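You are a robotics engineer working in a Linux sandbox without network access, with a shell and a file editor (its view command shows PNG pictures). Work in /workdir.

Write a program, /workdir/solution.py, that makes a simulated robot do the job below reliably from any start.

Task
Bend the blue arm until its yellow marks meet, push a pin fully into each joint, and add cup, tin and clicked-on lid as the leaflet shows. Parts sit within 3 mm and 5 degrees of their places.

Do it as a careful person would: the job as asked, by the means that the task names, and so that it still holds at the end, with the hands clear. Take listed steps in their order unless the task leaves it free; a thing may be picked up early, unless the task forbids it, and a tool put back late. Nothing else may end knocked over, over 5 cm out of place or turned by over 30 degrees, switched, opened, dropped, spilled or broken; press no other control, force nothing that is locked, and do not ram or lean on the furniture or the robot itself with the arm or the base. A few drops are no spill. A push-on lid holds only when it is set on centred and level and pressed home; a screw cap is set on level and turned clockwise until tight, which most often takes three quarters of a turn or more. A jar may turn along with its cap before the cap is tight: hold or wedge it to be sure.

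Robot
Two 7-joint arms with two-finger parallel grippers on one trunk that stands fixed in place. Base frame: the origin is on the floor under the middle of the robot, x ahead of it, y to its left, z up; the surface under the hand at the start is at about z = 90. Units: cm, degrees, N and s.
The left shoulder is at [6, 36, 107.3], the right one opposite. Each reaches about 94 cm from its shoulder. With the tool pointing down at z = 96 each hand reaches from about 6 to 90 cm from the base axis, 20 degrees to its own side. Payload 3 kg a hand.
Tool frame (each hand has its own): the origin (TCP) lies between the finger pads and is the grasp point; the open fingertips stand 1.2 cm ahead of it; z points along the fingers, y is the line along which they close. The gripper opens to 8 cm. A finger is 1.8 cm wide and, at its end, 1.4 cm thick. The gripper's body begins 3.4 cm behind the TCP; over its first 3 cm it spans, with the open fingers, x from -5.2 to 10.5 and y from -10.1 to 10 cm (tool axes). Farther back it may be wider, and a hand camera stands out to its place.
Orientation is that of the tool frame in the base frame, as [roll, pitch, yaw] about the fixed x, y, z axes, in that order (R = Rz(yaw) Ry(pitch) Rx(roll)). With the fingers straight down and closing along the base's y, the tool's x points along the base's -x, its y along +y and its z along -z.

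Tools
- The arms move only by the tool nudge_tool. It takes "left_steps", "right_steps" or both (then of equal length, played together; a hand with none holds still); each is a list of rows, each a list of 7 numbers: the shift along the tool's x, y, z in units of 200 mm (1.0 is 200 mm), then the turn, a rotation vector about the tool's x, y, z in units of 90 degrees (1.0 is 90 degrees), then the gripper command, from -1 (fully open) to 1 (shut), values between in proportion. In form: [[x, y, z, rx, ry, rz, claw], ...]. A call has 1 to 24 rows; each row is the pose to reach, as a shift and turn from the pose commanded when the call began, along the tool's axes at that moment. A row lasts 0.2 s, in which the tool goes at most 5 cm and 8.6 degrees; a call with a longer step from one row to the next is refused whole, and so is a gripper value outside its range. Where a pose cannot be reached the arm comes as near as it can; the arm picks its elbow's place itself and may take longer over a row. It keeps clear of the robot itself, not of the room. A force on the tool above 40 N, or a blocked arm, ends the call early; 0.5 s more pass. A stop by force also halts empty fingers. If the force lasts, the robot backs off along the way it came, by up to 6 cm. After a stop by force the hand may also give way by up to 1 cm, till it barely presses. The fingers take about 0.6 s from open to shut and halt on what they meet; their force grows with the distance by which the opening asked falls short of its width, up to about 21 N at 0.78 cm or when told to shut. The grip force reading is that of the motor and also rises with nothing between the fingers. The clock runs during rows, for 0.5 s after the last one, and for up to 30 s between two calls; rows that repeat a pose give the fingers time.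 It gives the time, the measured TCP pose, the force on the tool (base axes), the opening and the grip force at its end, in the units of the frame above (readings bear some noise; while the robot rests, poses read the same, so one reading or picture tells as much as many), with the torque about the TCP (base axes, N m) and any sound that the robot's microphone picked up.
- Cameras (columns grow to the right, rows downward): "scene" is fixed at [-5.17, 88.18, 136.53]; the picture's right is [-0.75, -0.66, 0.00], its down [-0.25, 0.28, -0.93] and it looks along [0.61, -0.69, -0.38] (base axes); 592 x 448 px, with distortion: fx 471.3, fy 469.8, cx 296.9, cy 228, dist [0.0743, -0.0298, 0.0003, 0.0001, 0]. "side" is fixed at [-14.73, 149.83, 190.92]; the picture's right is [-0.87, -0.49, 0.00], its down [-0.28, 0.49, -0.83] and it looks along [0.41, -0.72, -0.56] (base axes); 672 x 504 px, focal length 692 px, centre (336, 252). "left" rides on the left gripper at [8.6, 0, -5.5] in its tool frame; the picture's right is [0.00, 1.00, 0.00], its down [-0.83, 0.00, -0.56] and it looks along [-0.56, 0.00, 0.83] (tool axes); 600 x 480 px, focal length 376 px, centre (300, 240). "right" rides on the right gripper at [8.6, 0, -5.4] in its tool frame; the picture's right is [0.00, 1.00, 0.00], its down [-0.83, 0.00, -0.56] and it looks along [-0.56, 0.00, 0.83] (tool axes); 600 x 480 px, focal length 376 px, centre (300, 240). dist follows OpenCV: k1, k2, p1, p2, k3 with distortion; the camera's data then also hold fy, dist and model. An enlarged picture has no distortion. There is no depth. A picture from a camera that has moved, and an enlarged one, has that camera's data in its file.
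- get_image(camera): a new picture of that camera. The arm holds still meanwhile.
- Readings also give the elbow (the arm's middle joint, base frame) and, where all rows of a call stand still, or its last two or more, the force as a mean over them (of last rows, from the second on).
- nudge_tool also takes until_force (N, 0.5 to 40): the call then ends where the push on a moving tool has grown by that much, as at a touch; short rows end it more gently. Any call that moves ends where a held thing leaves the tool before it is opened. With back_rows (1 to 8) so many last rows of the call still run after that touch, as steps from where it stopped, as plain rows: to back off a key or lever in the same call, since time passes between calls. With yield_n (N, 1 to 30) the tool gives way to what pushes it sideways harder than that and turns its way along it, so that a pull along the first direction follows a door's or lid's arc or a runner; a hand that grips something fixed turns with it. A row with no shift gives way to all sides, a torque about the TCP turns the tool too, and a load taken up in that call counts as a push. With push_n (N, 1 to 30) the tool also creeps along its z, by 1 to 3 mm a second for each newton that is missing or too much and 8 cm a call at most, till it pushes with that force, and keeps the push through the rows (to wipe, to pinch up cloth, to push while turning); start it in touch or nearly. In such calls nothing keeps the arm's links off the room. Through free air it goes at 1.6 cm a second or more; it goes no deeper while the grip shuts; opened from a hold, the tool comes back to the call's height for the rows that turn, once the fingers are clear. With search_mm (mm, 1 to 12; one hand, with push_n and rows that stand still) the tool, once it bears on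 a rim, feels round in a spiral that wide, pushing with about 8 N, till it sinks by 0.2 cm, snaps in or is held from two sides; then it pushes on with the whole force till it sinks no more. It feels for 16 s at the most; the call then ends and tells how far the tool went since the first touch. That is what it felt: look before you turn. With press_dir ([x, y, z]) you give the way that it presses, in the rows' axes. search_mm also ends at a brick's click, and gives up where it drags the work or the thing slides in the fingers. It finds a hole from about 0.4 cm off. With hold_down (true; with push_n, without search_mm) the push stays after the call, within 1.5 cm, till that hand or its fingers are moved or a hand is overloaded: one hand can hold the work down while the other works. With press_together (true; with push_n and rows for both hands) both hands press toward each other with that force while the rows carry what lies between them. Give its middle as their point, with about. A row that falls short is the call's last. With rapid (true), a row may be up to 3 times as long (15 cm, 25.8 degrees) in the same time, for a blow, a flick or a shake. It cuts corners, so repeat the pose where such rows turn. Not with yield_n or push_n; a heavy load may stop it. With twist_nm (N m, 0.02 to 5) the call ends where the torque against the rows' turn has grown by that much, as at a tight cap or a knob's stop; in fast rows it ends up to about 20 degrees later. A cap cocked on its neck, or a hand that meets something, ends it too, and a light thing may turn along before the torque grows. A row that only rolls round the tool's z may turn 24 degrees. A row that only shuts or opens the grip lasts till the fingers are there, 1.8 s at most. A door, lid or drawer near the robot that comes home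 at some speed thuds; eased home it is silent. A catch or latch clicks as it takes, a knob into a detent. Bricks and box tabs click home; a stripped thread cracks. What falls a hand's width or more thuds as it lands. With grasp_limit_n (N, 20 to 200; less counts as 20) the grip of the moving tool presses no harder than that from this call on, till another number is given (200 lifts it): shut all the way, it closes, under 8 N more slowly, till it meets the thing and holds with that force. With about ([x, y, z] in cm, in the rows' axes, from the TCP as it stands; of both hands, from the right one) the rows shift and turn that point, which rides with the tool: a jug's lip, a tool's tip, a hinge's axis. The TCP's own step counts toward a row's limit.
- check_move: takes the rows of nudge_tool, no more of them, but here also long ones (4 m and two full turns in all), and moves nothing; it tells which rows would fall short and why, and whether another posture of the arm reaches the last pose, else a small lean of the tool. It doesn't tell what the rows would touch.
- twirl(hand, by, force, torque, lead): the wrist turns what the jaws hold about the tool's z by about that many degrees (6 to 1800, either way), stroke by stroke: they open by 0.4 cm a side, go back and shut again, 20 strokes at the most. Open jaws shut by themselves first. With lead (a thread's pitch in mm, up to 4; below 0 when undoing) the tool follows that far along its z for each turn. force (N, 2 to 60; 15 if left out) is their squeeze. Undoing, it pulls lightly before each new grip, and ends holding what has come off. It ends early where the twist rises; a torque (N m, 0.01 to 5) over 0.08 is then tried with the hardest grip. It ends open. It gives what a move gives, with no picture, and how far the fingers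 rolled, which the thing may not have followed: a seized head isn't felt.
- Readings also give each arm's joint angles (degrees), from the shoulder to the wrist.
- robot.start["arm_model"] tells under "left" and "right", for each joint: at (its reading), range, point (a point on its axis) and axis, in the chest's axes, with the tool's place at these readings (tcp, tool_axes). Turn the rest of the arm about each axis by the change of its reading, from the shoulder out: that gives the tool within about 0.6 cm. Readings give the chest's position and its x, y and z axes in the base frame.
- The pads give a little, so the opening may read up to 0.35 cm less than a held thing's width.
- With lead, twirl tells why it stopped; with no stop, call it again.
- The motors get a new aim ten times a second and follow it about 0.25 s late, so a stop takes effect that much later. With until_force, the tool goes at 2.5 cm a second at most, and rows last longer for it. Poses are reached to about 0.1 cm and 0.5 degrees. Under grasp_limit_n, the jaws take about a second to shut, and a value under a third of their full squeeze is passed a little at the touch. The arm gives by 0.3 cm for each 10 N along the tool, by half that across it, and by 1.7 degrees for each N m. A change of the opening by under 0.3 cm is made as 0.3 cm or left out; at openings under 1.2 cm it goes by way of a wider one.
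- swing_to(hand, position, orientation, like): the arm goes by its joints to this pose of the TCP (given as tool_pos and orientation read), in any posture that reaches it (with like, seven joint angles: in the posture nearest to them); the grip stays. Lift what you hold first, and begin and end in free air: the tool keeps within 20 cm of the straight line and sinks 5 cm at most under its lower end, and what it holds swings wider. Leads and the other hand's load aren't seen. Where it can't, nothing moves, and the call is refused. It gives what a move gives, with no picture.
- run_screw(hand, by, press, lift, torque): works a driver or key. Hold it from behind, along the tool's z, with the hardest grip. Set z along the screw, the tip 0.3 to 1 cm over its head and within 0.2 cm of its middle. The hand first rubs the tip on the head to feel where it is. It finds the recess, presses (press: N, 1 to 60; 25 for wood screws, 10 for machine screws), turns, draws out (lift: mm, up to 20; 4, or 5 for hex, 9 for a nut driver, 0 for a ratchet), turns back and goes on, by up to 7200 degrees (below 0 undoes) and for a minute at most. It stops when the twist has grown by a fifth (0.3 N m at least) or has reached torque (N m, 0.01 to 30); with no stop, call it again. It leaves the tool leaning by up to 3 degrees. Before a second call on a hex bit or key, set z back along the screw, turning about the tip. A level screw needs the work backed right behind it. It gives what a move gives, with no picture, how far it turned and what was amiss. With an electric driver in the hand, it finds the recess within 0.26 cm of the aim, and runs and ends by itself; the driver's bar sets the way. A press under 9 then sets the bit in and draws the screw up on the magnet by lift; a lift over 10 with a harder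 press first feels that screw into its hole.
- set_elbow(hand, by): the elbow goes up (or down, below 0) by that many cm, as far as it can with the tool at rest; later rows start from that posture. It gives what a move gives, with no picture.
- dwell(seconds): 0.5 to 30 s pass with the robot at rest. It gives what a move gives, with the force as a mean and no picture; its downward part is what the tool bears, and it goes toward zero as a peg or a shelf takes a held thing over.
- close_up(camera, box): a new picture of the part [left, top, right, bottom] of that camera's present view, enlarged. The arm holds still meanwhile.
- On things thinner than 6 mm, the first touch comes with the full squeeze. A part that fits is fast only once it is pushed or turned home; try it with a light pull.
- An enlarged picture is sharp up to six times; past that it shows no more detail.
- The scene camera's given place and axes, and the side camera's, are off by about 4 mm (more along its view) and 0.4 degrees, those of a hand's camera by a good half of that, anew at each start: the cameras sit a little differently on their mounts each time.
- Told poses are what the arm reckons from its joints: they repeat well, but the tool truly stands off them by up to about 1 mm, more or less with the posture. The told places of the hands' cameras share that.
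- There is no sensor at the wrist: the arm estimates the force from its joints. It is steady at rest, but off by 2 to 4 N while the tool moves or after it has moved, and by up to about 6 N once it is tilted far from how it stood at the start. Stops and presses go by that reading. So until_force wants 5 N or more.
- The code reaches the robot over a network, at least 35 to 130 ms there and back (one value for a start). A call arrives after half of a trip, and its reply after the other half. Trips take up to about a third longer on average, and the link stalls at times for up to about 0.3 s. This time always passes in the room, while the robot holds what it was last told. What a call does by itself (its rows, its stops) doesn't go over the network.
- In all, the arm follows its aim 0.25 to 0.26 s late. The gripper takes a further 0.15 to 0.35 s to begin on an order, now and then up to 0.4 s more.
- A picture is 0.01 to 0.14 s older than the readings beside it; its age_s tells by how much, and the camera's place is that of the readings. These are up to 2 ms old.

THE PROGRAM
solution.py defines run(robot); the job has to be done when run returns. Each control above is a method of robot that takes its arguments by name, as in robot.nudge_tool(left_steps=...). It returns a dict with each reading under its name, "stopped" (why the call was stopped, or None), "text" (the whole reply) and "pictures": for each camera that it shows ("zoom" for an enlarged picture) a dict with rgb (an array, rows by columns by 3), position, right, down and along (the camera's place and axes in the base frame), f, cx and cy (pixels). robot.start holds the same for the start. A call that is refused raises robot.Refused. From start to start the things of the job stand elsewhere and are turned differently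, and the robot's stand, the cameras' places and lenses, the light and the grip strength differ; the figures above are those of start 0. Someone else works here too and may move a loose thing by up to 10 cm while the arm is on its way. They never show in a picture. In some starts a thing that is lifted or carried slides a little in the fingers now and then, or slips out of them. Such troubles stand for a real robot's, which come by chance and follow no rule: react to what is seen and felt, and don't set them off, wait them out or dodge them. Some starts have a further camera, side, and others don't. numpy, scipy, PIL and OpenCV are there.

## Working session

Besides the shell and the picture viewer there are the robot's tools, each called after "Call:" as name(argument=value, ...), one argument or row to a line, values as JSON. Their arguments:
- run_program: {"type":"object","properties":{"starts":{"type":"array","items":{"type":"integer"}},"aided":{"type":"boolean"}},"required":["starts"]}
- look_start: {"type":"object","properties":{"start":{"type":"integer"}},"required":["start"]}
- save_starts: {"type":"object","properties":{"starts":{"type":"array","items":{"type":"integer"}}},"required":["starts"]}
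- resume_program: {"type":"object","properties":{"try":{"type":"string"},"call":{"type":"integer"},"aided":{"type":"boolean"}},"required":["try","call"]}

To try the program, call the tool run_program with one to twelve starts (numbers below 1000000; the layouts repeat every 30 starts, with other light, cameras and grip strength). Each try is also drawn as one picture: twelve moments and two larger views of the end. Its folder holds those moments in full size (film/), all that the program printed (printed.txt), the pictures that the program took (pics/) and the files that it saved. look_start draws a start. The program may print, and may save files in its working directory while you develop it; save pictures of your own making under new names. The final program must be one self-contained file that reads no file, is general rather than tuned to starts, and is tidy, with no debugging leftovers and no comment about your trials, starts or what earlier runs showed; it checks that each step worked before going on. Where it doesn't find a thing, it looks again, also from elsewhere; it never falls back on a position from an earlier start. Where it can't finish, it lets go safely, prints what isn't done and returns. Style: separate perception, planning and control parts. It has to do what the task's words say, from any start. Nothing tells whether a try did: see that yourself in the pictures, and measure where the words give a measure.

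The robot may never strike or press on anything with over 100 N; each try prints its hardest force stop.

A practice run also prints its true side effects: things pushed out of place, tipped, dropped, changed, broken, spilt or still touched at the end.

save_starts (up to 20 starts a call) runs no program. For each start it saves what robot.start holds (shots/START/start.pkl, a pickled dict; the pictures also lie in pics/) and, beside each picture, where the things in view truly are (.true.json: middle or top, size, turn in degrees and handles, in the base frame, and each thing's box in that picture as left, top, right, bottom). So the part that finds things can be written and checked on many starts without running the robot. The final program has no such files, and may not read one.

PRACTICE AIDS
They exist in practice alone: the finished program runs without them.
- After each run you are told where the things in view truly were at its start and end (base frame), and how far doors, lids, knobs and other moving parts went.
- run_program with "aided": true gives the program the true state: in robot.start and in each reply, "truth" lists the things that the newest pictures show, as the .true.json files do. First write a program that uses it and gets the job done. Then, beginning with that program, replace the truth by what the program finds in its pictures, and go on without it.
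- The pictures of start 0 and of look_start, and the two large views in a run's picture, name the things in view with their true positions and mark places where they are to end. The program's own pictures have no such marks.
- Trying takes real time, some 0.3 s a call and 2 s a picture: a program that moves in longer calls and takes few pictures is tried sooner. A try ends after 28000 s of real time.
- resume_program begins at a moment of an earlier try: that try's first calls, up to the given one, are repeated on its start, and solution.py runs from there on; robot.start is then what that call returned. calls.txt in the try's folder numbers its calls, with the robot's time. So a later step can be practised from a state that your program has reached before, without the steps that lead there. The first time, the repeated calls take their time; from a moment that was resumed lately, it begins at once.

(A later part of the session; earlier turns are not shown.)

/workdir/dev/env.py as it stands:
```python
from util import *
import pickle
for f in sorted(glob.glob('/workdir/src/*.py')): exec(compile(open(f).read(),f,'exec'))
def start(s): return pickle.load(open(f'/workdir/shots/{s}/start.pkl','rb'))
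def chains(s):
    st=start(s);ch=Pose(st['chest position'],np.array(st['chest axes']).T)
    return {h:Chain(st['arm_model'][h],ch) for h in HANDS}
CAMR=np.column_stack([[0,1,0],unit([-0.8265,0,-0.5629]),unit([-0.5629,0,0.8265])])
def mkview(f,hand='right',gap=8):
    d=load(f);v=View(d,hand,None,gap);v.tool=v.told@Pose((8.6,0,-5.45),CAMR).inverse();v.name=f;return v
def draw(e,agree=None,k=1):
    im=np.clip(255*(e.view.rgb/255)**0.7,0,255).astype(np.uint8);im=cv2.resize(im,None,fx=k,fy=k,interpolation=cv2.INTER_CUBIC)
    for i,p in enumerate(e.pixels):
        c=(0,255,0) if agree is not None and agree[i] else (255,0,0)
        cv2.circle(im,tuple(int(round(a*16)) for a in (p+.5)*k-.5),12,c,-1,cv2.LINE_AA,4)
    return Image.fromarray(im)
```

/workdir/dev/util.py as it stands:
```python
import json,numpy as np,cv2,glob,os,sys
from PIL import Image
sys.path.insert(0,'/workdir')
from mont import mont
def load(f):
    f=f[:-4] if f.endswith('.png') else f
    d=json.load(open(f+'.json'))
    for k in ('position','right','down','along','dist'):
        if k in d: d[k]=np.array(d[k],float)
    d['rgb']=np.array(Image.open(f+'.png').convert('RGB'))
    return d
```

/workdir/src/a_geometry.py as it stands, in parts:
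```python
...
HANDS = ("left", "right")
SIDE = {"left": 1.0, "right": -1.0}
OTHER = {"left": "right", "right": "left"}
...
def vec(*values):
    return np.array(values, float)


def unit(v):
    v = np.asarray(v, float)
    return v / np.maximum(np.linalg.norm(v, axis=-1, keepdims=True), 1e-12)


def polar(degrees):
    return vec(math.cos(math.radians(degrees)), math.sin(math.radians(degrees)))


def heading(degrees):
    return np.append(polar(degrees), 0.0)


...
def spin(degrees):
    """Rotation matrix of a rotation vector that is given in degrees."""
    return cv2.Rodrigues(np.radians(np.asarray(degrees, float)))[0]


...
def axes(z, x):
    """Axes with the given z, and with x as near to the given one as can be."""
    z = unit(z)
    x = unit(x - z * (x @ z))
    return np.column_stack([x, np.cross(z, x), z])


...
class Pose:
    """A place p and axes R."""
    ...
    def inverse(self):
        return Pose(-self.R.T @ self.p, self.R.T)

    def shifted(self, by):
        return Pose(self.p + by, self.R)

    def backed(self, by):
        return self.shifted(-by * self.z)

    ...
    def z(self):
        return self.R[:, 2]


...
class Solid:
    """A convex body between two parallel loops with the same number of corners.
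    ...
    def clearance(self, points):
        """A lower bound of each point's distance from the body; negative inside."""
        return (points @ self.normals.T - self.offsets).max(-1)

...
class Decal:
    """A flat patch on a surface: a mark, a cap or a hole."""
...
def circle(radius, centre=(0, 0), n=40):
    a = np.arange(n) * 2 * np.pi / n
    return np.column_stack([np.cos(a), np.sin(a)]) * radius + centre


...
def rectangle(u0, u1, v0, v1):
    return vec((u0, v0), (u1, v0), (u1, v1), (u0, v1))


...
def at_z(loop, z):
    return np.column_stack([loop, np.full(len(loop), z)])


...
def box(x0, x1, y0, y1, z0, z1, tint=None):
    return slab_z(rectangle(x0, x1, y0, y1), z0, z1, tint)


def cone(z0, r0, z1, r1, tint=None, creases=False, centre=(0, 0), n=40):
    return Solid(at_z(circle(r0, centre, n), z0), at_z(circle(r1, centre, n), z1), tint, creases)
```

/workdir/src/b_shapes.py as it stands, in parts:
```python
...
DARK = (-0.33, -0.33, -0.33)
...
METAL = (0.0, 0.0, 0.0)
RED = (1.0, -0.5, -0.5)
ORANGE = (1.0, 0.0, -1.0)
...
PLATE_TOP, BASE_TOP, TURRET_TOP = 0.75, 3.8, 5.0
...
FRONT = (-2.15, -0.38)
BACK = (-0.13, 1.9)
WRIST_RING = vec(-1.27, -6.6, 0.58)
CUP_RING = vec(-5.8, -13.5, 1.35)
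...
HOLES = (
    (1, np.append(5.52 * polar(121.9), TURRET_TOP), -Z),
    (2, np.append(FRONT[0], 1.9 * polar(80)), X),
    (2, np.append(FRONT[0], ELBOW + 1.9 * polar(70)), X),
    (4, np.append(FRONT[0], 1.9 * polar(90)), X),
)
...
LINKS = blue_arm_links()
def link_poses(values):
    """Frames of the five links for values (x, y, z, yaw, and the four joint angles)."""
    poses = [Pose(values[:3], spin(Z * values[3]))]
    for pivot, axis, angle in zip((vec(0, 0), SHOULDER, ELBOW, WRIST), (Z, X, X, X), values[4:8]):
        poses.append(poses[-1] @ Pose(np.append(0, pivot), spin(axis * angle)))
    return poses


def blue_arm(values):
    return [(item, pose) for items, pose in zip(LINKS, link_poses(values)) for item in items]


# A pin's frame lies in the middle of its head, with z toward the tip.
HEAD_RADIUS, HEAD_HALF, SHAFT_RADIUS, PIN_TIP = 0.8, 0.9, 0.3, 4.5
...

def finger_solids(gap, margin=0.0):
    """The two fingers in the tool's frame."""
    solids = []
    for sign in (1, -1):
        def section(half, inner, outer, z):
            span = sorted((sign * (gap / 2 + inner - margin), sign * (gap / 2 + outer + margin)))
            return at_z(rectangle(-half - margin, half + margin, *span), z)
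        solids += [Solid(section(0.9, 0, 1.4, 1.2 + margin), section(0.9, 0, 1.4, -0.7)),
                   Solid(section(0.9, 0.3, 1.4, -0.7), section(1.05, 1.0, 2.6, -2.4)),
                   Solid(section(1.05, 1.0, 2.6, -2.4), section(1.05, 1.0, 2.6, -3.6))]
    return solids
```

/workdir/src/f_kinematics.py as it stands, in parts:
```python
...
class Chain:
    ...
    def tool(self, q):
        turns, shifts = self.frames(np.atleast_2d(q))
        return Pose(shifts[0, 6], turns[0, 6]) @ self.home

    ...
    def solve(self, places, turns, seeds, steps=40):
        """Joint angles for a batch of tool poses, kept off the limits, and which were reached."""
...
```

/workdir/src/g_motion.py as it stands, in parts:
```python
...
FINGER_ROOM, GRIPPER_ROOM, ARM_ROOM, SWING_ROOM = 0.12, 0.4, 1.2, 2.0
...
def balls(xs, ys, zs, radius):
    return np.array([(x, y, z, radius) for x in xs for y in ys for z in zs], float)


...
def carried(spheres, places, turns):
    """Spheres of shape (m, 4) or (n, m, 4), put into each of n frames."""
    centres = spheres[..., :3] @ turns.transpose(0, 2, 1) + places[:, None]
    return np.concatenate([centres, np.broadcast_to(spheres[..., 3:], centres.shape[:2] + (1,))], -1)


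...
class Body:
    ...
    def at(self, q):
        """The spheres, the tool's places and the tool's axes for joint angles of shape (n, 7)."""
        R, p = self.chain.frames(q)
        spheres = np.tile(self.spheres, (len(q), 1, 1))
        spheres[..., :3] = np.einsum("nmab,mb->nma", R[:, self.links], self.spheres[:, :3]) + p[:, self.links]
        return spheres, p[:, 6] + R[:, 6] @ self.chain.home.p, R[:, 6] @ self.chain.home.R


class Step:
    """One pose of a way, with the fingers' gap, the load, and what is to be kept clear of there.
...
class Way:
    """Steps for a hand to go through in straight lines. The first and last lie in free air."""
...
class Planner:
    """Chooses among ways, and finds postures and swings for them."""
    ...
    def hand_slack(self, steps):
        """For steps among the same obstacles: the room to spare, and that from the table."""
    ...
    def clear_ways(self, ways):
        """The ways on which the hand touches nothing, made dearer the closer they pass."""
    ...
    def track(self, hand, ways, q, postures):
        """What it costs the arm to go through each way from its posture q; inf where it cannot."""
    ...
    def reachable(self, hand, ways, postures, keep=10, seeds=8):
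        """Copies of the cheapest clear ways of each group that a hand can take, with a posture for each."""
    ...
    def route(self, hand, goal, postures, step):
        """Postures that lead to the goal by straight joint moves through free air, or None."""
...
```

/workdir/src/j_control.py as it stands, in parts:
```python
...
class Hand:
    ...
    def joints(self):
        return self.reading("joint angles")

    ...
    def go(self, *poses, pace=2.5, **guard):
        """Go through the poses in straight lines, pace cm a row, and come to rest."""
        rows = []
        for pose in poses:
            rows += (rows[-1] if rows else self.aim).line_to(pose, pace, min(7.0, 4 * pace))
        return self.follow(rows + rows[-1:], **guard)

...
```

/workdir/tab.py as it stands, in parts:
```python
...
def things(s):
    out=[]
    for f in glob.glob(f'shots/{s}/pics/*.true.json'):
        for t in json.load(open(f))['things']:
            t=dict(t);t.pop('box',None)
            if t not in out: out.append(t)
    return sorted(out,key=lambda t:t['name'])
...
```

```bash
cd /workdir; python3 - <<'E'
import re
s=open('src/b_shapes.py').read()
a=s.index("# A pin's frame lies");b=s.index("def finger_solids")
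new='''# A pin's frame lies in the middle of its head, with z toward the tip. Tin, lid and cup have
# their frames in the middle of the foot, with z up.
HEAD_RADIUS, HEAD_HALF, SHAFT_RADIUS, PIN_TIP = 0.8, 0.9, 0.3, 4.5
SHAFT = PIN_TIP - HEAD_HALF
TIN_FLANGE, TIN_TOP, LID_FOOT, LID_TOP, CUP_TOP = 4.0, 7.0, 6.0, 3.4, 5.25
PARTS = {
    "pin": [cone(-HEAD_HALF, HEAD_RADIUS, HEAD_HALF, HEAD_RADIUS, RED, n=24),
            cone(HEAD_HALF, SHAFT_RADIUS, PIN_TIP - 0.3, SHAFT_RADIUS, METAL, n=12),
            cone(PIN_TIP - 0.3, SHAFT_RADIUS, PIN_TIP, 0.15, METAL, n=12)],
    "tin": [cone(0, 1.7, TIN_FLANGE, 2.0, METAL), cone(TIN_FLANGE, 2.35, 4.35, 2.35, METAL),
            cone(4.35, 2.0, TIN_TOP, 2.0, METAL), Decal(at_z(circle(1.9), TIN_TOP), Z, DARK)],
    "lid": [cone(0, 2.35, 1.22, 2.35, METAL, True), cone(1.22, 2.35, 2.0, 0.88),
            cone(2.0, 0.88, 3.3, 0.88, METAL, n=24)],
    "cup": [cone(0, 1.78, CUP_TOP, 2.54, ORANGE)],
}
# Spheres along each part's axis, as (z, radius), that stand for it while it is carried.
BULK = {"pin": ((-0.3, 0.9), (0.3, 0.9), (1.6, 0.4), (2.4, 0.4), (3.3, 0.4), (4.2, 0.4)),
        "tin": ((1.4, 2.0), (4.2, 2.4), (5.6, 2.2)), "lid": ((1.0, 2.4), (2.6, 1.1)),
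        "cup": ((1.5, 2.2), (4.0, 2.7))}

HOLDER = box(-8.5, 8.5, -2.5, 2.5, 0, 4, DARK)
# The leaflet's frame lies in the middle of its lower edge, with x leading behind it.
LEAFLET_WIDTH, LEAFLET_RISE = 42.0, vec(13.5, 0, 26.5)
LEAFLET = Solid(at_z(rectangle(-1, 20, -22.5, 22.5), 0), at_z(rectangle(12.5, 15.5, -22.5, 22.5), 27))


def frame_on(place, axis):
    """A frame for a round thing, with x up where the thing lies."""
    return Pose(place, axes(axis, X if abs(axis[2]) > 0.75 else Z))


class Thing:
    """A loose part. One that has been put in rides on a link of the blue arm."""

    def __init__(self, kind, pose):
        self.kind, self.pose = kind, pose
        self.link = self.seat = None

    def placed(self, pose=None):
        return [(item, pose or self.pose) for item in PARTS[self.kind]]

    @property
    def middle(self):
        return self.pose(Z * np.mean([z for z, _ in BULK[self.kind]]))


class Scene:
    """What is known of the things on the table."""

    def __init__(self):
        self.arm = None
        self.things = []
        self.furniture = {}

    def loose(self, kind):
        return [thing for thing in self.things if thing.kind == kind and thing.link is None]

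    def attach(self, thing, link):
        thing.link, thing.seat = link, link_poses(self.arm)[link].inverse() @ thing.pose

    def set_arm(self, values):
        self.arm = np.array(values, float)
        for thing in self.things:
            if thing.link is not None:
                thing.pose = link_poses(self.arm)[thing.link] @ thing.seat

    def solids(self, without=(), arm=None):
        """All placed solids but those of the given things, for the blue arm as it is or as given."""
        placed = blue_arm(self.arm if arm is None else arm) + list(self.furniture.values())
        placed += [part for thing in self.things if thing not in without for part in thing.placed()]
        return [(item, pose) for item, pose in placed if isinstance(item, Solid)]


'''
open('src/b_shapes.py','w').write(s[:a]+new+s[b:])
E
cat > src/h_ways.py <<'E'


# --------------------------------------------------------------------------
# Planning: ways to bend the joints
# --------------------------------------------------------------------------


def link_grips(joint):
    """The link to take for a joint, the solids touched, the width there, and poses in the link's frame."""
    if joint == 3:
        link, touched, width, middle = 4, LINKS[4][-1:], 5.1, WRIST_RING[0]
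        spots = [(vec(WRIST_RING[1], 0), side, abs(side - 120) / 60) for side in (90, 105, 120, 140, 160)]
    else:
        link, touched, faces, along, places, edges = (
            (3, LINKS[3][:2], BACK, 235, (6.5, 8, 9.5), (2.2, 2.9)) if joint == 2
            else (2, LINKS[2][:1], FRONT, 110, (9, 11, 12.5), (1.0, 1.8)))
        width, middle = faces[1] - faces[0] + 0.2, np.mean(faces)
        spots = [(place * polar(along) + edge * polar(along - 90), along - 90 + lean,
                  abs(lean) / 60 + abs(place - places[1]) / 8 + (edge - edges[0]) / 3)
                 for place in places for edge in edges for lean in (-40, -20, 0, 20, 40)]
    grips = [(Pose(np.append(middle, spot), axes(np.append(0, -polar(side)), np.append(0, polar(side + flip)))), cost)
             for spot, side, cost in spots for flip in (90, -90)]
    return link, touched, width, grips


def bend_ways(scene, joint, only=None):
    """Ways that take hold of a link, turn its joint until the marks meet, and let go."""
    link, touched, width, grips = link_grips(joint)
    opening = min(8.0, width + 2.6)
    stages = []
    for angle in np.linspace(scene.arm[4 + joint], 0, 5):
        values = scene.arm.copy()
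        values[4 + joint] = angle
        solids = scene.solids(arm=values)
        stages.append((link_poses(values)[link], solids, [part for part in solids if part[0] not in touched],
                       [part for part in solids if part[0] in touched]))
    ways = []
    for grip, cost in [(only, 0.0)] if only else grips:
        def step(stage, back, room=0.0):
            frame, everything, others, held = stages[stage]
            pose = (frame @ grip).backed(back)
            return Step(pose, opening, everything, room=room) if room else Step(pose, opening, others, held)
        steps = [step(0, 9, SWING_ROOM), step(0, 4)] + [step(stage, 0) for stage in range(5)]
        ways.append(Way(steps + [step(4, 4), step(4, 9, SWING_ROOM)], cost, grip))
    return ways


# --------------------------------------------------------------------------
# Planning: ways to pick parts up and to put them in
# --------------------------------------------------------------------------

ROLLS = range(0, 360, 15)
RISE, AWAY = 2.5, 7.5


class Hold:
    """A part's frame in the tool's, its width between the fingers, and whether it can be put in so."""

    def __init__(self, kind, seat, width, cost, fitting=True):
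        self.kind, self.seat, self.width, self.cost, self.fitting = kind, seat, width, cost, fitting
        self.opening = min(8.0, width + (1.8 if kind == "pin" else 2.4))
        self.load = np.array([(*seat(Z * z), radius) for z, radius in BULK[kind]])

    def seated(self, seat):
        return Hold(self.kind, seat, self.width, self.cost, self.fitting)

    def tool_for(self, pose, roll):
        return pose @ Pose(R=spin(Z * roll)) @ self.seat.inverse()


def leaning(lean):
    """The directions down and level, in the frame of a tool that leans with its camera low."""
    turn = spin(Y * lean)
    return turn @ Z, turn @ X


def pin_holds():
    """Holds across the head, across the shaft and from end to end, just clear of the table."""
    holds = []
    for lean in (-45, -30, -15, 0, 15, 30):
        down, level = leaning(lean)
        line = vec(0.9 * np.sign(lean), 0, 1.2) - 0.57 * down + level * np.linspace(-2, 2, 81)[:, None]
        spot = line[(np.abs(line[:, 0]) < 0.91) & (line[:, 2] < 1.21)].mean(0)
        for sign in (1, -1):
            for axis, place, width, cost in ((sign * level, 0.0, 1.6, 0.0), (sign * level, 2.9, 0.6, 0.6),
                                             (sign * Y, 1.8, 5.4, 0.8)):
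                fitting = place == 0 and axis[2] > -0.01
                holds.append(Hold("pin", Pose(spot - place * axis, axes(axis, -down)), width,
                                  cost + abs(lean) / 90 + 0.5 * (axis[0] > 0 and fitting), fitting))
    return holds


def vessel_holds(kind, places):
    """Holds from above and from the side at places (height, width, cost) along the axis."""
    holds = []
    for (height, width, cost), lean in itertools.product(places, (0, 15, -15, 30, -30, -45, -65, -90)):
        down, level = leaning(lean)
        lowest = 1.2 * down[2] + 0.9 * abs(down[0])
        seat = Pose(down * (height + lowest), axes(-down, level))
        holds.append(Hold(kind, seat, width, cost + abs(lean) / 60))
    return holds


HOLDS = {"pin": pin_holds(), "tin": vessel_holds("tin", [(4.75, 4.0, 0.0)]),
         "lid": vessel_holds("lid", [(2.15, 1.76, 0.0)]), "cup": vessel_holds("cup", [(3.2, 5.0, 0.0)])}


class Goal:
    """Where a part is to go, the direction and length of its last run, and the link that carries it there."""

    def __init__(self, pose, way, run, link=None, cost=0.0):
        self.pose, self.way, self.run, self.link, self.cost = pose, way, run, link, cost


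def pin_goal(scene, joint):
    link, mouth, way = HOLES[joint]
    frame = link_poses(scene.arm)[link]
    way = frame.R @ way
    return Goal(frame_on(frame(mouth) - HEAD_HALF * way, way), way, SHAFT + 1.0, link)


def tin_goal(scene):
    frame = link_poses(scene.arm)[4]
    return Goal(frame_on(frame(WRIST_RING - Z * TIN_FLANGE), frame.z), -frame.z, TIN_FLANGE + 1.2, 4)


def lid_goal(scene):
    tin = next(thing.pose for thing in scene.things if thing.kind == "tin")
    return Goal(frame_on(tin(Z * LID_FOOT), tin.z), -tin.z, 2.8, 4)


def cup_goal(scene):
    return Goal(frame_on(link_poses(scene.arm)[0](np.append(CUP_RING[:2], PLATE_TOP)), Z), -Z, 2.0, 0)


def table_goals(scene, thing, count):
    """Free places on the table, near the thing and far from all else, to lay or stand it on."""
    floor = scene.arm[2]
    spots = balls(np.arange(36, 56, 3), np.arange(-45, 46, 3), (floor + 2,), 0)
    room = clearance(spots[:, None], scene.solids([thing]), 11.0)
    costs = 0.5 * (11 - room) + 0.02 * np.linalg.norm(spots[:, :3] - thing.pose.p, axis=1)
    costs += 0.02 * np.abs(spots[:, 0] - 45)
    goals = []
    for _ in range(count):
        spot, cost = spots[costs.argmin(), :3], costs.min()
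        costs = np.where(np.linalg.norm(spots[:, :3] - spot, axis=1) < 13, np.inf, costs)
        if thing.kind == "pin":
            goals += [Goal(frame_on(spot + Z * (HEAD_RADIUS - 2) - 1.8 * heading(turn), heading(turn)), -Z, RISE,
                           cost=cost) for turn in range(0, 360, 45)]
        else:
            goals.append(Goal(frame_on(spot - 2 * Z, Z), -Z, RISE, cost=cost))
    return goals


def ways_out(way, tool):
    """Directions in which a hand may leave after backing out against the given way, with their cost."""
    return [(-way, 0.0), (unit(-way - 1.2 * tool.z), 0.15), (unit(-way - X + 0.3 * Z), 0.4)]


def pick_ways(scene, thing, holds, only=None):
    """Ways that come down on a thing, take it and lift it."""
    others = scene.solids([thing])
    own = [part for part in thing.placed() if isinstance(part[0], Solid)]
    everything = others + own
    ways = []
    for hold, roll in itertools.product(holds, [only[0]] if only else ROLLS):
        grip = hold.tool_for(thing.pose, roll)
        if grip.z[2] < 0.1 and abs(grip.R[2, 1]) < 0.4:
            raised = grip.shifted(RISE * Z)
            for exit_, (out, cost) in enumerate(ways_out(-Z, grip)):
                if not only or exit_ == only[1]:
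                    clear = raised.shifted(AWAY * out)
                    steps = [Step(clear, hold.opening, everything, room=SWING_ROOM),
                             Step(raised, hold.opening, others, own), Step(grip, hold.opening, others, own),
                             Step(raised, hold.width, others, load=hold.load),
                             Step(clear, hold.width, others, load=hold.load, room=SWING_ROOM)]
                    way = Way(steps, hold.cost + cost + 2 * abs(grip.R[2, 1]), (roll, exit_), hold)
                    way.thing, way.hold = thing, hold
                    ways.append(way)
    return ways


def pressing_pose(tool, goal):
    """The pose in which the leading edge of the shut fingers lies on the head of a seated pin."""
    ahead = goal.way @ tool.R
    edge = vec(0.9 * np.sign(ahead[0]), 0, 1.2)
    aside = unit(ahead[0] * (ahead[0] * Z - ahead[2] * X))
    return Pose(goal.pose(-HEAD_HALF * Z) - tool.R @ (edge - 0.2 * aside), tool.R)


def place_ways(scene, thing, holds, goal, only=None):
    """Ways that bring a held thing to a goal and leave it there.

    A pin is left standing proud in its hole and is then pressed home with the fingertips.
    """
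    others = scene.solids([thing])
    own = [part for part in thing.placed(goal.pose) if isinstance(part[0], Solid)]
    pressed = thing.kind == "pin" and goal.link is not None
    ways = []
    for hold, roll in itertools.product(holds, [only[0]] if only else ROLLS):
        home = hold.tool_for(goal.pose, roll)
        if home.z[2] > 0.1 or (goal.link is None and abs(home.R[2, 1]) > 0.4):
            continue
        before = home.shifted(-goal.run * goal.way)
        for (exit_, (out, cost)), proud in itertools.product(enumerate(ways_out(goal.way, home)),
                                                             (1.0, 1.5, 2.0) if pressed else (0.0,)):
            if only and (exit_, proud) != only[1:]:
                continue
            clear = before.shifted((AWAY - 2.0) * out)
            steps = [Step(clear, hold.width, others, load=hold.load, room=SWING_ROOM),
                     Step(before, hold.width, others, load=hold.load),
                     Step(home.shifted(-proud * goal.way), hold.opening, others)]
            if pressed:
                press = pressing_pose(home, goal)
                steps += [Step(press.shifted(-(proud + 1.0) * goal.way), hold.opening, others),
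                          Step(press, 0.0, others)]
            gap = 0.0 if pressed else hold.opening
            steps += [Step(before, gap, others, own), Step(clear, gap, others + own, room=SWING_ROOM)]
            way = Way(steps, goal.cost + cost + 0.5 * proud, (roll, exit_, proud), hold)
            way.thing, way.hold, way.goal = thing, hold, goal
            ways.append(way)
    return ways


class Transfers:
    """Finds a pick and a place that go together, if need be by way of a free spot on the table."""

    def __init__(self, planner, scene, postures):
        self.planner, self.scene, self.postures = planner, scene, postures

    def best(self, hand, ways, keep, seeds=6):
        """The cheapest reachable way for each hold."""
        found = self.planner.reachable(hand, ways, self.postures(hand), keep, seeds)
        return {way.hold: way for way in reversed(found)}

    def picks(self, things, holds):
        """For each hand and hold, the cheapest way to pick up one of the things."""
        found = {}
        for thing in things:
            ways = self.planner.clear_ways(pick_ways(self.scene, thing, holds))
            for hand in HANDS:
                for hold, way in self.best(hand, ways, 2 if thing.kind == "pin" else 12).items():
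                    if (hand, hold) not in found or way.cost < found[hand, hold].cost:
                        found[hand, hold] = way
        return found

    def places(self, thing, holds, goals, hands=HANDS):
        """For each hand and hold, the cheapest way to bring the thing to one of the goals."""
        ways = [way for goal in goals for way in self.planner.clear_ways(place_ways(self.scene, thing, holds, goal))]
        firsts = {}
        for way in sorted(ways, key=lambda way: way.cost):
            firsts.setdefault((way.hold, way.goal, way.choice[0]), way)
        return {(hand, hold): way for hand in hands
                for hold, way in self.best(hand, list(firsts.values()), 16).items()}

    @staticmethod
    def cheapest(picks, places):
        pairs = [(picks[key], places[key]) for key in picks if key in places]
        return min(pairs, key=lambda pair: pair[0].cost + pair[1].cost, default=None)

    def plan(self, things, goal):
        """A pick and a place that bring one of the things to the goal, or at least nearer to it."""
        holds = HOLDS[things[0].kind]
        finals = self.places(things[0], [hold for hold in holds if hold.fitting], [goal])
        useful = [hold for hold in holds if any((hand, hold) in finals for hand in HANDS)]
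        direct = self.cheapest(self.picks(things, useful), finals)
        if direct and direct[0].cost + direct[1].cost < 9:
            return direct
        return self.by_way_of_table(things, finals, useful) or direct

    def by_way_of_table(self, things, finals, useful):
        firsts = self.picks(things, HOLDS[things[0].kind])
        for thing in dict.fromkeys(way.thing for way in sorted(firsts.values(), key=lambda way: way.cost)):
            mine = dict(sorted(((key, way) for key, way in firsts.items() if way.thing is thing),
                               key=lambda item: item[1].cost)[:8])
            stops, lies = [], thing.pose
            for stop in table_goals(self.scene, thing, 3):
                thing.pose = stop.pose
                onward = self.cheapest(self.picks([thing], useful), finals)
                if onward:
                    stop.cost += onward[0].cost + onward[1].cost
                    stops.append(stop)
            thing.pose = lies
            stops = sorted(stops, key=lambda stop: stop.cost)[:8]
            pair = self.cheapest(mine, self.places(thing, list({hold: 0 for _, hold in mine}), stops))
            if pair:
                return pair
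        return None
E
cat > dev/tscene.py <<'E'
def truth_scene(truth):
    sc=Scene();T={}
    for t in truth:
        n=t['name'];c=np.array(t['centre'],float) if 'centre' in t else None
        T[n]=t
        if 'pin holder' in n: sc.furniture['holder']=(HOLDER,Pose(c-2*Z,spin(Z*t['yaw'])))
        elif 'leaflet' in n:
            R=spin(Z*(t['yaw']+90));sc.furniture['leaflet']=(LEAFLET,Pose(vec(c[0],c[1],90)-R@X*9.6,R))
        elif 'locking pin' in n:
            u=heading(t['yaw']+90);sc.things.append(Thing('pin',frame_on(c-1.8*u,u)))
        else:
            for k in ('tin','lid','cup'):
                if n.endswith(k): sc.things.append(Thing(k,frame_on(vec(c[0],c[1],90),Z)))
    h=T['blue turret'];key=[k for k in h if 'hinge' in k or 'axis' in k]
    p=h[[k for k in key if 'axis' not in k or 'point' in k][0]]
    sc.arm=vec(p[0],p[1],90,0,*[T['blue '+k]['now'] for k in ('turret','upper arm','forearm','wrist')])
    return sc
E
cat tab.py; python3 -c "
import json;print(json.load(open('shots/1/pics/000_side.true.json')))" | cut -c1-3500; ls shots/1/pics
```

```text
import json,glob,sys,pickle,os
def things(s):
    out=[]
    for f in glob.glob(f'shots/{s}/pics/*.true.json'):
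        for t in json.load(open(f))['things']:
            t=dict(t);t.pop('box',None)
            if t not in out: out.append(t)
    return sorted(out,key=lambda t:t['name'])
if __name__=='__main__':
  for s in sys.argv[1:]:
    st=pickle.load(open(f'shots/{s}/start.pkl','rb'))
    print('==',s,list(st['pictures']),st['left_tool_pos'],st['right_tool_pos'],st['chest position'],'scene',st['pictures']['scene']['position'])
    for t in things(s):
        if 'pivot' in t: print('  ',t['name'],t['pivot'],t['axis'],t['now'],t['shut_open'])
        else: print('  ',t['name'],t['centre'],t['yaw'],t['tilt'],t['size'] if s=='0' or 'pin' not in t['name'] else '')
{'time_s': 0.0, 'things': [{'name': 'red locking pin', 'centre': [49.3, 34.1, 90.8], 'size': [1.6, 1.6, 5.4], 'yaw': -120.0, 'tilt': 90, 'foot_top_z': [90.0, 91.6], 'box': [388, 158, 403, 172]}, {'name': 'red locking pin', 'centre': [66.8, 23.2, 90.8], 'size': [1.6, 1.6, 5.4], 'yaw': 108.0, 'tilt': 90, 'foot_top_z': [90.0, 91.6], 'box': [433, 211, 455, 218]}, {'name': 'red locking pin', 'centre': [45.9, 44.4, 90.8], 'size': [1.6, 1.6, 5.4], 'yaw': 107.0, 'tilt': 90, 'foot_top_z': [90.0, 91.6], 'box': [389, 136, 408, 142]}, {'name': 'red locking pin', 'centre': [57.0, 49.9, 90.8], 'size': [1.6, 1.6, 5.4], 'yaw': -131.0, 'tilt': 90, 'foot_top_z': [90.0, 91.6], 'box': [435, 130, 447, 144]}, {'name': 'small shaker tin', 'centre': [50.2, -27.0, 93.5], 'size': [4.7, 4.7, 7.0], 'yaw': 150.0, 'tilt': 0, 'foot_top_z': [90.0, 97.0], 'box': [283, 326, 305, 357]}, {'name': 'small orange cup', 'centre': [58.2, -44.5, 92.6], 'size': [5.1, 5.0, 5.2], 'yaw': -43.0, 'tilt': 0, 'foot_top_z': [90.0, 95.2], 'box': [275, 415, 302, 446]}, {'name': 'small shaker lid', 'centre': [62.9, -25.0, 91.7], 'size': [4.7, 4.7, 3.4], 'yaw': 82.0, 'tilt':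 0, 'foot_top_z': [90.0, 93.4], 'box': [341, 353, 363, 375]}, {'name': 'blue forearm', 'centre': [74.1, -7.6, 108.7], 'moves': 'turns', 'axis': [0.87, 0.5, 0.0], 'pivot': [70.0, -2.8, 111.4], 'now': -60.0, 'shut_open': [-90.0, 15.0], 'box': [428, 224, 459, 325]}, {'name': 'blue wrist', 'centre': [75.9, -15.6, 105.1], 'moves': 'turns', 'axis': [0.87, 0.5, 0.0], 'pivot': [76.4, -13.8, 105.5], 'now': 45.0, 'shut_open': [-45.0, 75.0], 'box': [424, 296, 451, 356]}, {'name': 'blue upper arm', 'centre': [65.6, 2.4, 105.8], 'moves': 'turns', 'axis': [0.87, 0.5, 0.0], 'pivot': [63.5, 8.5, 100.5], 'now': 30.0, 'shut_open': [-30.0, 45.0], 'box': [404, 213, 432, 254]}, {'name': 'pin holder', 'centre': [60.0, 31.0, 92.0], 'size': [17.0, 5.0, 4.0], 'yaw': -90.0, 'tilt': 0, 'foot_top_z': [90.0, 94.0], 'box': [408, 153, 450, 212]}, {'name': 'blue turret', 'centre': [64.0, 8.8, 96.9], 'moves': 'turns', 'axis': [0.0, 0.0, 1.0], 'pivot': [63.5, 8.5, 93.8], 'now': 30.0, 'shut_open': [-45.0, 60.0], 'box': [385, 209, 432, 266]}, {'name': 'leaflet', 'centre': [87.7, 25.7, 103.3], 'size': [42.0, 19.3, 26.5], 'yaw': -83.0, 'tilt': 0, 'foot_top_z': [90.0, 116.5], 'box': [473, 103, 591, 315]}]}
000_left.json
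000_left.png
000_left.true.json
000_right.json
000_right.png
000_right.true.json
000_scene.json
000_scene.png
000_scene.true.json
000_side.json
000_side.png
000_side.true.json
```

```bash
cd /workdir; cat > dev/tscene.py <<'E'
def truth_scene(truth):
    sc=Scene();T={}
    for t in truth:
        n=t['name'];c=np.array(t['centre'],float)
        T[n]=t
        if 'pin holder' in n: sc.furniture['holder']=(HOLDER,Pose(c-2*Z,spin(Z*t['yaw'])))
        elif 'leaflet' in n:
            R=spin(Z*(t['yaw']+90));sc.furniture['leaflet']=(LEAFLET,Pose(vec(c[0],c[1],90)-R@X*9.6,R))
        elif 'locking pin' in n:
            u=heading(t['yaw']+90);sc.things.append(Thing('pin',frame_on(c-1.8*u,u)))
        else:
            for k in ('tin','lid','cup'):
                if n.endswith(k): sc.things.append(Thing(k,frame_on(vec(c[0],c[1],90),Z)))
    p=T['blue turret']['pivot']
    sc.arm=vec(p[0],p[1],90,0,*[T['blue '+k]['now'] for k in ('turret','upper arm','forearm','wrist')])
    return sc
E
cat > dev/tplan.py <<'E'
from env import *
import time
os.chdir('/workdir')
from tab import things
exec(open('/workdir/dev/tscene.py').read())
for s in sys.argv[1:]:
    st=start(s);pl=Planner(st);sc=truth_scene(things(s))
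    D=np.diag([-1.,1,-1]);park={}
    for h in HANDS:
        c=pl.chains[h];P=Pose((34,52*SIDE[h],128),D);park[h]=c.solve(P.p[None],P.R[None],c.at[None],40)[0][0]
    now=dict(park)
    post=lambda h:{h:now[h],OTHER[h]:park[OTHER[h]]}
    print('== start',s,sc.arm[:2])
    def go(way,tag):
        t=time.time();r=pl.route(way.hand,way.joints,post(way.hand),way.steps[0]);
        print('   ',tag,way.hand,'cost %.2f'%way.cost,'hops',None if r is None else len(r),'%.1fs'%(time.time()-t),way.joints.round(0),'z',way.steps[2].pose.z.round(2),'x',way.steps[2].pose.R[:,0].round(1),way.choice if isinstance(way.choice,tuple) else '',(way.hold.seat.z.round(2),way.hold.width) if hasattr(way,'hold') else '')
        q=way.joints[None].copy();pl.track(way.hand,[way],q,post(way.hand));now[way.hand]=q[0];now[OTHER[way.hand]]=park[OTHER[way.hand]]
    for j in range(4):
        t=time.time();ways=pl.clear_ways(bend_ways(sc,j));f=sorted([w for h in HANDS for w in pl.reachable(h,ways,post(h),24)],key=lambda w:w.cost)
        print(' bend',j,len(ways),len(f),'%.1fs'%(time.time()-t))
        if f: go(f[0],'bend')
        sc.arm[4+j]=0
    tr=Transfers(pl,sc,post)
    for kind,gf in [('pin',lambda j=j:pin_goal(sc,j)) for j in range(4)]+[('tin',lambda:tin_goal(sc)),('lid',lambda:lid_goal(sc)),('cup',lambda:cup_goal(sc))]:
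        for k in range(3):
            t=time.time();pair=tr.plan(sc.loose(kind),gf());print(' ',kind,'%.1fs'%(time.time()-t),'NONE!!!!!!' if not pair else pair[0].thing.pose.p.round(0))
            if not pair: break
            go(pair[0],'pick');go(pair[1],'place' if pair[1].goal.link is not None else 'lay  ')
            th=pair[0].thing;th.pose=pair[1].goal.pose
            if pair[1].goal.link is not None: sc.attach(th,pair[1].goal.link);break
E
cd dev; time python3 tplan.py 1 2>&1 | cut -c1-220
```

```text
== start 1 [63.5  8.5]
 bend 0 25 22 0.7s
    bend left cost 0.65 hops 1 0.0s [  3.   1.  22. 116.  39.  35. -63.] z [ 0.32 -0.56 -0.77] x [-0.4  0.7 -0.6]  
 bend 1 25 24 0.6s
    bend left cost 0.22 hops 1 0.0s [ -7.   6.  27. 106.  41.  60. -89.] z [ 0.   -0.64 -0.77] x [ 0.   0.8 -0.6]  
 bend 2 27 14 0.5s
    bend right cost 1.38 hops 1 0.0s [ 29.  37.  -1.  29.  -4. 116. -63.] z [ 0.   -0.09 -1.  ] x [ 0.  -1.   0.1]  
 bend 3 2 2 0.2s
    bend right cost 1.42 hops 1 0.0s [   3.   10.    1.  118.   67.   69. -124.] z [ 0.    0.87 -0.5 ] x [ 0.  -0.5 -0.9]  
  pin 1.6s [56. 51. 91.]
    pick left cost 0.71 hops 1 0.0s [  2.  -5. -22. 134.  17.  44. -72.] z [ 0.2  -0.17 -0.97] x [-0.7  0.6 -0.3] (0, 0) (array([-0.97, -0.  ,  0.26]), 1.6)
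    place left cost 2.36 hops 1 0.0s [  5.  -7.  11. 144. 133.  41.  32.] z [ 0.68 -0.68 -0.26] x [ 0.2 -0.2  1. ] (225, 1, 1.0) (array([-0.97, -0.  ,  0.26]), 1.6)
  pin 0.9s [48. 45. 91.]
    pick left cost 1.35 hops 1 0.0s [ -19.   -8.    6.  134.    2.   69. -177.] z [-0.25 -0.08 -0.97] x [ 0.9  0.3 -0.3] (0, 0) (array([-0.97, -0.  ,  0.26]), 1.6)
    place left cost 1.81 hops 1 0.0s [  5. -11.  22. 144.  81.  33. -32.] z [ 0.26 -0.68 -0.68] x [-1.  -0.2 -0.2] (315, 0, 1.5) (array([-0.97, -0.  ,  0.26]), 1.6)
  pin 1.8s [48. 35. 91.]
    pick left cost 0.74 hops 1 0.0s [-15. -19.  16. 147.   7.  51. -34.] z [ 0.  0. -1.] x [-0.9  0.5  0. ] (0, 0) (array([-1., -0., -0.]), 1.6)
    place left cost 1.41 hops 1 0.0s [  5. -14.  17. 129.  72.  62. -15.] z [ 0.   -0.87 -0.5 ] x [-1.  0.  0.] (300, 0, 1.0) (array([-1., -0., -0.]), 1.6)
  pin 0.9s [69. 24. 91.]
    pick left cost 1.26 hops 2 0.2s [10. 27. -1. 87.  7. 80. 25.] z [-0.25 -0.08 -0.97] x [-0.9 -0.3  0.3] (0, 0) (array([0.97, 0.  , 0.26]), 1.6)
    place left cost 2.22 hops 3 0.2s [  44.   18.   10.   94.  -33.   85. -122.] z [ 0.26  0.48 -0.84] x [ 1.  -0.1  0.2] (30, 0, 1.5) (array([0.97, 0.  , 0.26]), 1.6)
  tin 1.1s [ 50. -27.  90.]
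    pick right cost 0.46 hops 1 0.0s [ 11. -16.   1. 138.   0.  58.  26.] z [ 0.  0. -1.] x [-1.   0.3  0. ] (165, 0) (array([-0., -0., -1.]), 4.0)
    place right cost 1.68 hops 2 0.1s [ 20.   9.   4.  91.  -1.  80. -21.] z [ 0.  0. -1.] x [-0.7 -0.7  0. ] (225, 0, 0.0) (array([-0., -0., -1.]), 4.0)
  lid 1.4s [ 63. -25.  90.]
    pick right cost 0.45 hops 2 0.1s [  6.   7.   6. 115.  -1.  58. -78.] z [ 0.  0. -1.] x [-0. -1.  0.] (270, 0) (array([-0., -0., -1.]), 1.76)
    place right cost 2.00 hops 2 0.1s [ 20.   9.   4.  89.  -1.  82. -21.] z [ 0.  0. -1.] x [-0.7 -0.7  0. ] (225, 0, 0.0) (array([-0., -0., -1.]), 1.76)
  cup 0.4s [ 58. -44.  90.]
    pick right cost 4.15 hops 2 0.1s [  1.  46. -12.  60.  -4. 139. -14.] z [-0.91  0.   -0.42] x [-0.4  0.   0.9] (180, 0) (array([ 0.91, -0.  , -0.42]), 5.0)
    place right cost 3.40 hops 4 0.3s [ 33.   5.  11. 132. -95.  52. -49.] z [ 0.88 -0.23 -0.42] x [ 0.4 -0.1  0.9] (345, 1, 0.0) (array([ 0.91, -0.  , -0.42]), 5.0)
real	0m13.538s
user	0m14.908s
sys	0m1.311s
```

```bash
cd /workdir; cat > dev/t2.py <<'E'
from env import *
os.chdir('/workdir')
from tab import things
exec(open('/workdir/dev/tscene.py').read())
st=start(1);pl=Planner(st);sc=truth_scene(things(1))
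sc.arm[4:7]=0
for w in bend_ways(sc,3): print(w.choice.z.round(2),w.choice.R[:,0].round(1),[float(min(pl.hand_slack([s]))[0].round(1)) for s in w.steps])
sc.arm[7]=0
for j in range(4):
    th=sc.loose('pin')[0];g=pin_goal(sc,j);th.pose=g.pose;sc.attach(th,g.link)
th=sc.loose('tin')[0];th.pose=tin_goal(sc).pose;sc.attach(th,4)
cup=sc.loose('cup')[0]
for w in place_ways(sc,cup,HOLDS['cup'][:4],cup_goal(sc)):
    if w.choice[0] in (150,180,210,240): print(w.hold.seat.z.round(2),w.choice,[float(min(pl.hand_slack([s]))[0].round(1)) for s in w.steps])
E
cd dev; python3 t2.py
```

```text
[ 0. -0. -1.] [ 0. -1.  0.] [2.0, 2.8, 1.2, 1.2, 1.0, 0.5, -0.2, 1.2, 2.0]
[ 0. -0. -1.] [ 0.  1. -0.] [2.0, 2.8, -0.9, -0.9, -1.4, -1.4, -1.4, -1.4, -0.7]
[ 0.    0.26 -0.97] [ 0.  -1.  -0.3] [2.0, 2.1, 1.5, 1.9, 1.9, 1.2, 0.7, 3.3, 2.0]
[ 0.    0.26 -0.97] [0.  1.  0.3] [2.0, 3.3, 1.5, 1.0, 0.2, -0.9, -1.0, 0.8, 2.0]
[ 0.    0.5  -0.87] [ 0.  -0.9 -0.5] [-2.0, -0.9, 1.0, 1.0, 1.1, 1.1, 1.1, 3.8, 2.0]
[ 0.    0.5  -0.87] [0.  0.9 0.5] [2.0, 3.1, 1.1, 1.1, 1.1, 1.1, 0.6, 3.8, 2.0]
[ 0.    0.77 -0.64] [ 0.  -0.6 -0.8] [-4.6, -2.0, -1.6, 0.5, 0.5, 0.5, 0.5, 3.3, 2.0]
[ 0.    0.77 -0.64] [0.  0.6 0.8] [-2.7, -1.2, -0.8, 0.5, 0.5, 0.5, 0.5, 3.3, 2.0]
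[ 0.    0.94 -0.34] [ 0.  -0.3 -0.9] [-8.8, -4.7, -3.8, -1.4, 0.7, 0.7, 0.7, 3.4, 2.0]
[ 0.    0.94 -0.34] [0.  0.3 0.9] [-8.6, -4.5, -3.8, -0.7, 0.3, 0.7, 0.7, 3.4, 2.0]
[-0. -0. -1.] (150, 0, 0.0) [-4.8, -3.2, -3.2, -3.2, -4.8]
[-0. -0. -1.] (150, 1, 0.0) [-4.8, -3.2, -3.2, -3.2, -4.8]
[-0. -0. -1.] (150, 2, 0.0) [-2.6, -3.2, -3.2, -3.2, -2.6]
[-0. -0. -1.] (180, 0, 0.0) [-4.8, -2.7, -2.9, -2.7, -4.8]
[-0. -0. -1.] (180, 1, 0.0) [-4.8, -2.7, -2.9, -2.7, -4.8]
[-0. -0. -1.] (180, 2, 0.0) [-2.7, -2.7, -2.9, -2.7, -2.7]
[-0. -0. -1.] (210, 0, 0.0) [-4.5, -3.9, -3.9, -3.9, -4.5]
[-0. -0. -1.] (210, 1, 0.0) [-4.5, -3.9, -3.9, -3.9, -4.5]
[-0. -0. -1.] (210, 2, 0.0) [-3.1, -3.9, -3.9, -3.9, -3.1]
[-0. -0. -1.] (240, 0, 0.0) [-3.7, -2.9, -2.9, -2.9, -3.7]
[-0. -0. -1.] (240, 1, 0.0) [-3.7, -2.9, -2.9, -2.9, -3.7]
[-0. -0. -1.] (240, 2, 0.0) [-3.7, -2.9, -2.9, -2.9, -3.7]
[-0.26 -0.   -0.97] (150, 0, 0.0) [-4.1, -1.1, -1.1, -1.1, -4.1]
[-0.26 -0.   -0.97] (150, 1, 0.0) [-3.6, -1.1, -1.1, -1.1, -3.6]
[-0.26 -0.   -0.97] (150, 2, 0.0) [-1.3, -1.1, -1.1, -1.1, -1.3]
[-0.26 -0.   -0.97] (180, 0, 0.0) [-3.3, -0.6, -0.6, -0.6, -3.3]
[-0.26 -0.   -0.97] (180, 1, 0.0) [-2.5, -0.6, -0.6, -0.6, -2.5]
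[-0.26 -0.   -0.97] (180, 2, 0.0) [-1.0, -0.6, -0.6, -0.6, -1.0]
[-0.26 -0.   -0.97] (210, 0, 0.0) [-4.5, -2.4, -2.1, -2.4, -4.5]
[-0.26 -0.   -0.97] (210, 1, 0.0) [-3.9, -2.4, -2.1, -2.4, -3.9]
[-0.26 -0.   -0.97] (210, 2, 0.0) [-2.6, -2.4, -2.1, -2.4, -2.6]
[-0.26 -0.   -0.97] (240, 0, 0.0) [-4.2, -2.6, -2.7, -2.6, -4.2]
[-0.26 -0.   -0.97] (240, 1, 0.0) [-4.6, -2.6, -2.7, -2.6, -4.6]
[-0.26 -0.   -0.97] (240, 2, 0.0) [-4.4, -2.6, -2.7, -2.6, -4.4]
[ 0.26 -0.   -0.97] (150, 0, 0.0) [-4.9, -3.7, -3.7, -3.7, -4.9]
[ 0.26 -0.   -0.97] (150, 1, 0.0) [-5.5, -3.7, -3.7, -3.7, -5.5]
[ 0.26 -0.   -0.97] (150, 2, 0.0) [-4.5, -3.7, -3.7, -3.7, -4.5]
[ 0.26 -0.   -0.97] (180, 0, 0.0) [-5.0, -3.6, -3.3, -3.6, -5.0]
[ 0.26 -0.   -0.97] (180, 1, 0.0) [-5.2, -3.6, -3.3, -3.6, -5.2]
[ 0.26 -0.   -0.97] (180, 2, 0.0) [-4.4, -3.6, -3.3, -3.6, -4.4]
[ 0.26 -0.   -0.97] (210, 0, 0.0) [-4.6, -3.3, -2.6, -3.3, -4.6]
[ 0.26 -0.   -0.97] (210, 1, 0.0) [-5.2, -3.3, -2.6, -3.3, -5.2]
[ 0.26 -0.   -0.97] (210, 2, 0.0) [-4.0, -3.3, -2.6, -3.3, -4.0]
[ 0.26 -0.   -0.97] (240, 0, 0.0) [-5.0, -3.1, -3.1, -3.1, -5.0]
[ 0.26 -0.   -0.97] (240, 1, 0.0) [-5.5, -3.1, -3.1, -3.1, -5.5]
[ 0.26 -0.   -0.97] (240, 2, 0.0) [-4.0, -3.1, -3.1, -3.1, -4.0]
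[-0.5  -0.   -0.87] (150, 0, 0.0) [-3.3, -0.4, -0.4, -0.4, -3.3]
[-0.5  -0.   -0.87] (150, 1, 0.0) [-2.2, -0.4, -0.4, -0.4, -2.2]
[-0.5  -0.   -0.87] (150, 2, 0.0) [-0.2, -0.4, -0.4, -0.4, -0.2]
[-0.5  -0.   -0.87] (180, 0, 0.0) [-1.4, 0.2, 0.8, 0.2, -1.4]
[-0.5  -0.   -0.87] (180, 1, 0.0) [-1.0, 0.2, 0.8, 0.2, -1.0]
[-0.5  -0.   -0.87] (180, 2, 0.0) [0.5, 0.2, 0.8, 0.2, 0.6]
[-0.5  -0.   -0.87] (210, 0, 0.0) [-3.8, -0.9, -0.7, -0.9, -3.8]
[-0.5  -0.   -0.87] (210, 1, 0.0) [-2.3, -0.9, -0.7, -0.9, -2.3]
[-0.5  -0.   -0.87] (210, 2, 0.0) [-1.5, -0.9, -0.7, -0.9, -1.5]
[-0.5  -0.   -0.87] (240, 0, 0.0) [-5.0, -3.2, -3.4, -3.2, -5.0]
[-0.5  -0.   -0.87] (240, 1, 0.0) [-5.2, -3.2, -3.4, -3.2, -5.2]
[-0.5  -0.   -0.87] (240, 2, 0.0) [-4.2, -3.2, -3.4, -3.2, -4.2]
```

```bash
cd /workdir; cat >> dev/t2.py <<'E'
print('----')
park={}
for h in HANDS:
    c=pl.chains[h];P=Pose((34,52*SIDE[h],128),np.diag([-1.,1,-1]));park[h]=c.solve(P.p[None],P.R[None],c.at[None],40)[0][0]
ws=pl.clear_ways(place_ways(sc,cup,HOLDS['cup'][3:4],cup_goal(sc)))
print([(w.choice,round(w.cost,2)) for w in ws])
for w in pl.reachable('right',ws,park): print(w.choice,w.cost,w.joints.round(0))
ws=pl.clear_ways(pick_ways(sc,cup,HOLDS['cup'][3:4]))
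print([(w.choice,round(w.cost,2)) for w in ws])
for w in pl.reachable('right',ws,park,12): print(w.choice,w.cost,w.joints.round(0))
E
cd dev; python3 t2.py | sed -n '/----/,$p'
```

```text
----
[((165, 2, 0.0), np.float64(2.3)), ((180, 2, 0.0), np.float64(3.12)), ((195, 2, 0.0), np.float64(3.6))]
(165, 2, 0.0) 3.012846174302137 [ 32.   2.   4. 130. -42.  36.  83.]
(180, 2, 0.0) 3.8173095025203243 [ 10.   1.  23. 134. -40.  26.  67.]
(195, 2, 0.0) 4.249535072077015 [ 22.  -0.  10. 137. -30.  16.  43.]
[((0, 0), np.float64(0.69)), ((0, 1), np.float64(0.84)), ((0, 2), np.float64(1.09)), ((15, 0), np.float64(0.69)), ((15, 1), np.float64(0.84)), ((15, 2), np.float64(1.09)), ((30, 0), np.float64(0.69)), ((30, 1), np.float64(0.84)), ((30, 2), np.float64(1.09)), ((45, 0), np.float64(0.69)), ((45, 1), np.float64(0.84)), ((45, 2), np.float64(1.09)), ((60, 0), np.float64(0.69)), ((60, 1), np.float64(0.84)), ((60, 2), np.float64(1.09)), ((75, 0), np.float64(0.69)), ((75, 1), np.float64(0.84)), ((75, 2), np.float64(1.09)), ((90, 0), np.float64(0.69)), ((90, 1), np.float64(0.84)), ((90, 2), np.float64(1.09)), ((105, 0), np.float64(0.69)), ((105, 1), np.float64(0.84)), ((105, 2), np.float64(1.09)), ((120, 0), np.float64(0.69)), ((120, 1), np.float64(0.84)), ((120, 2), np.float64(1.09)), ((135, 0), np.float64(0.69)), ((135, 1), np.float64(0.84)), ((135, 2), np.float64(1.09)), ((150, 0), np.float64(0.69)), ((150, 1), np.float64(0.84)), ((150, 2), np.float64(1.09)), ((165, 0), np.float64(0.69)), ((165, 1), np.float64(0.84)), ((165, 2), np.float64(1.09)), ((180, 0), np.float64(0.69)), ((180, 1), np.float64(0.84)), ((180, 2), np.float64(1.09)), ((195, 0), np.float64(0.69)), ((195, 1), np.float64(0.84)), ((195, 2), np.float64(1.09)), ((210, 0), np.float64(0.69)), ((210, 1), np.float64(0.84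)), ((210, 2), np.float64(1.09)), ((225, 0), np.float64(0.69)), ((225, 1), np.float64(0.84)), ((225, 2), np.float64(1.09)), ((240, 0), np.float64(0.69)), ((240, 1), np.float64(0.84)), ((240, 2), np.float64(1.09)), ((255, 0), np.float64(0.69)), ((255, 1), np.float64(0.84)), ((255, 2), np.float64(1.09)), ((270, 0), np.float64(0.69)), ((270, 1), np.float64(0.84)), ((270, 2), np.float64(1.09)), ((285, 0), np.float64(0.69)), ((285, 1), np.float64(0.84)), ((285, 2), np.float64(1.09)), ((300, 0), np.float64(0.69)), ((300, 1), np.float64(0.84)), ((300, 2), np.float64(1.09)), ((315, 0), np.float64(0.69)), ((315, 1), np.float64(0.84)), ((315, 2), np.float64(1.09)), ((330, 0), np.float64(0.69)), ((330, 1), np.float64(0.84)), ((330, 2), np.float64(1.09)), ((345, 0), np.float64(0.69)), ((345, 1), np.float64(0.84)), ((345, 2), np.float64(1.09))]
(150, 0) 1.305402968088488 [ -9. -10.  -1. 144. -30.  21.  46.]
(165, 0) 1.3179852114013286 [ -0. -11. -10. 146. -16.  15.  18.]
(135, 0) 1.341231293256598 [ -5.  -9.  -2. 140. -38.  30.  68.]
(120, 0) 1.5912356307092648 [  91.   53. -100.  136.   44.   42.   26.]
(0, 0) 1.6742254774358782 [ 112.  -55.  -93.   94.  -43.  113. -155.]
(15, 0) 1.751391188648351 [ -66.   45.   81.   96.  -42.  109. -173.]
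(45, 0) 2.134988139942532 [ 68.  62. -94. 107.  33.  89.  98.]
(30, 0) 2.323437353453941 [ -62.   32.   71.  101.  -38.  100. -192.]
(105, 0) 2.5359638253392447 [  8.  -5. -10. 131. -39.  51.  97.]
(60, 0) 3.547425040988119 [ 110.  -66.  -79.  108.  -75.  121. -202.]
```

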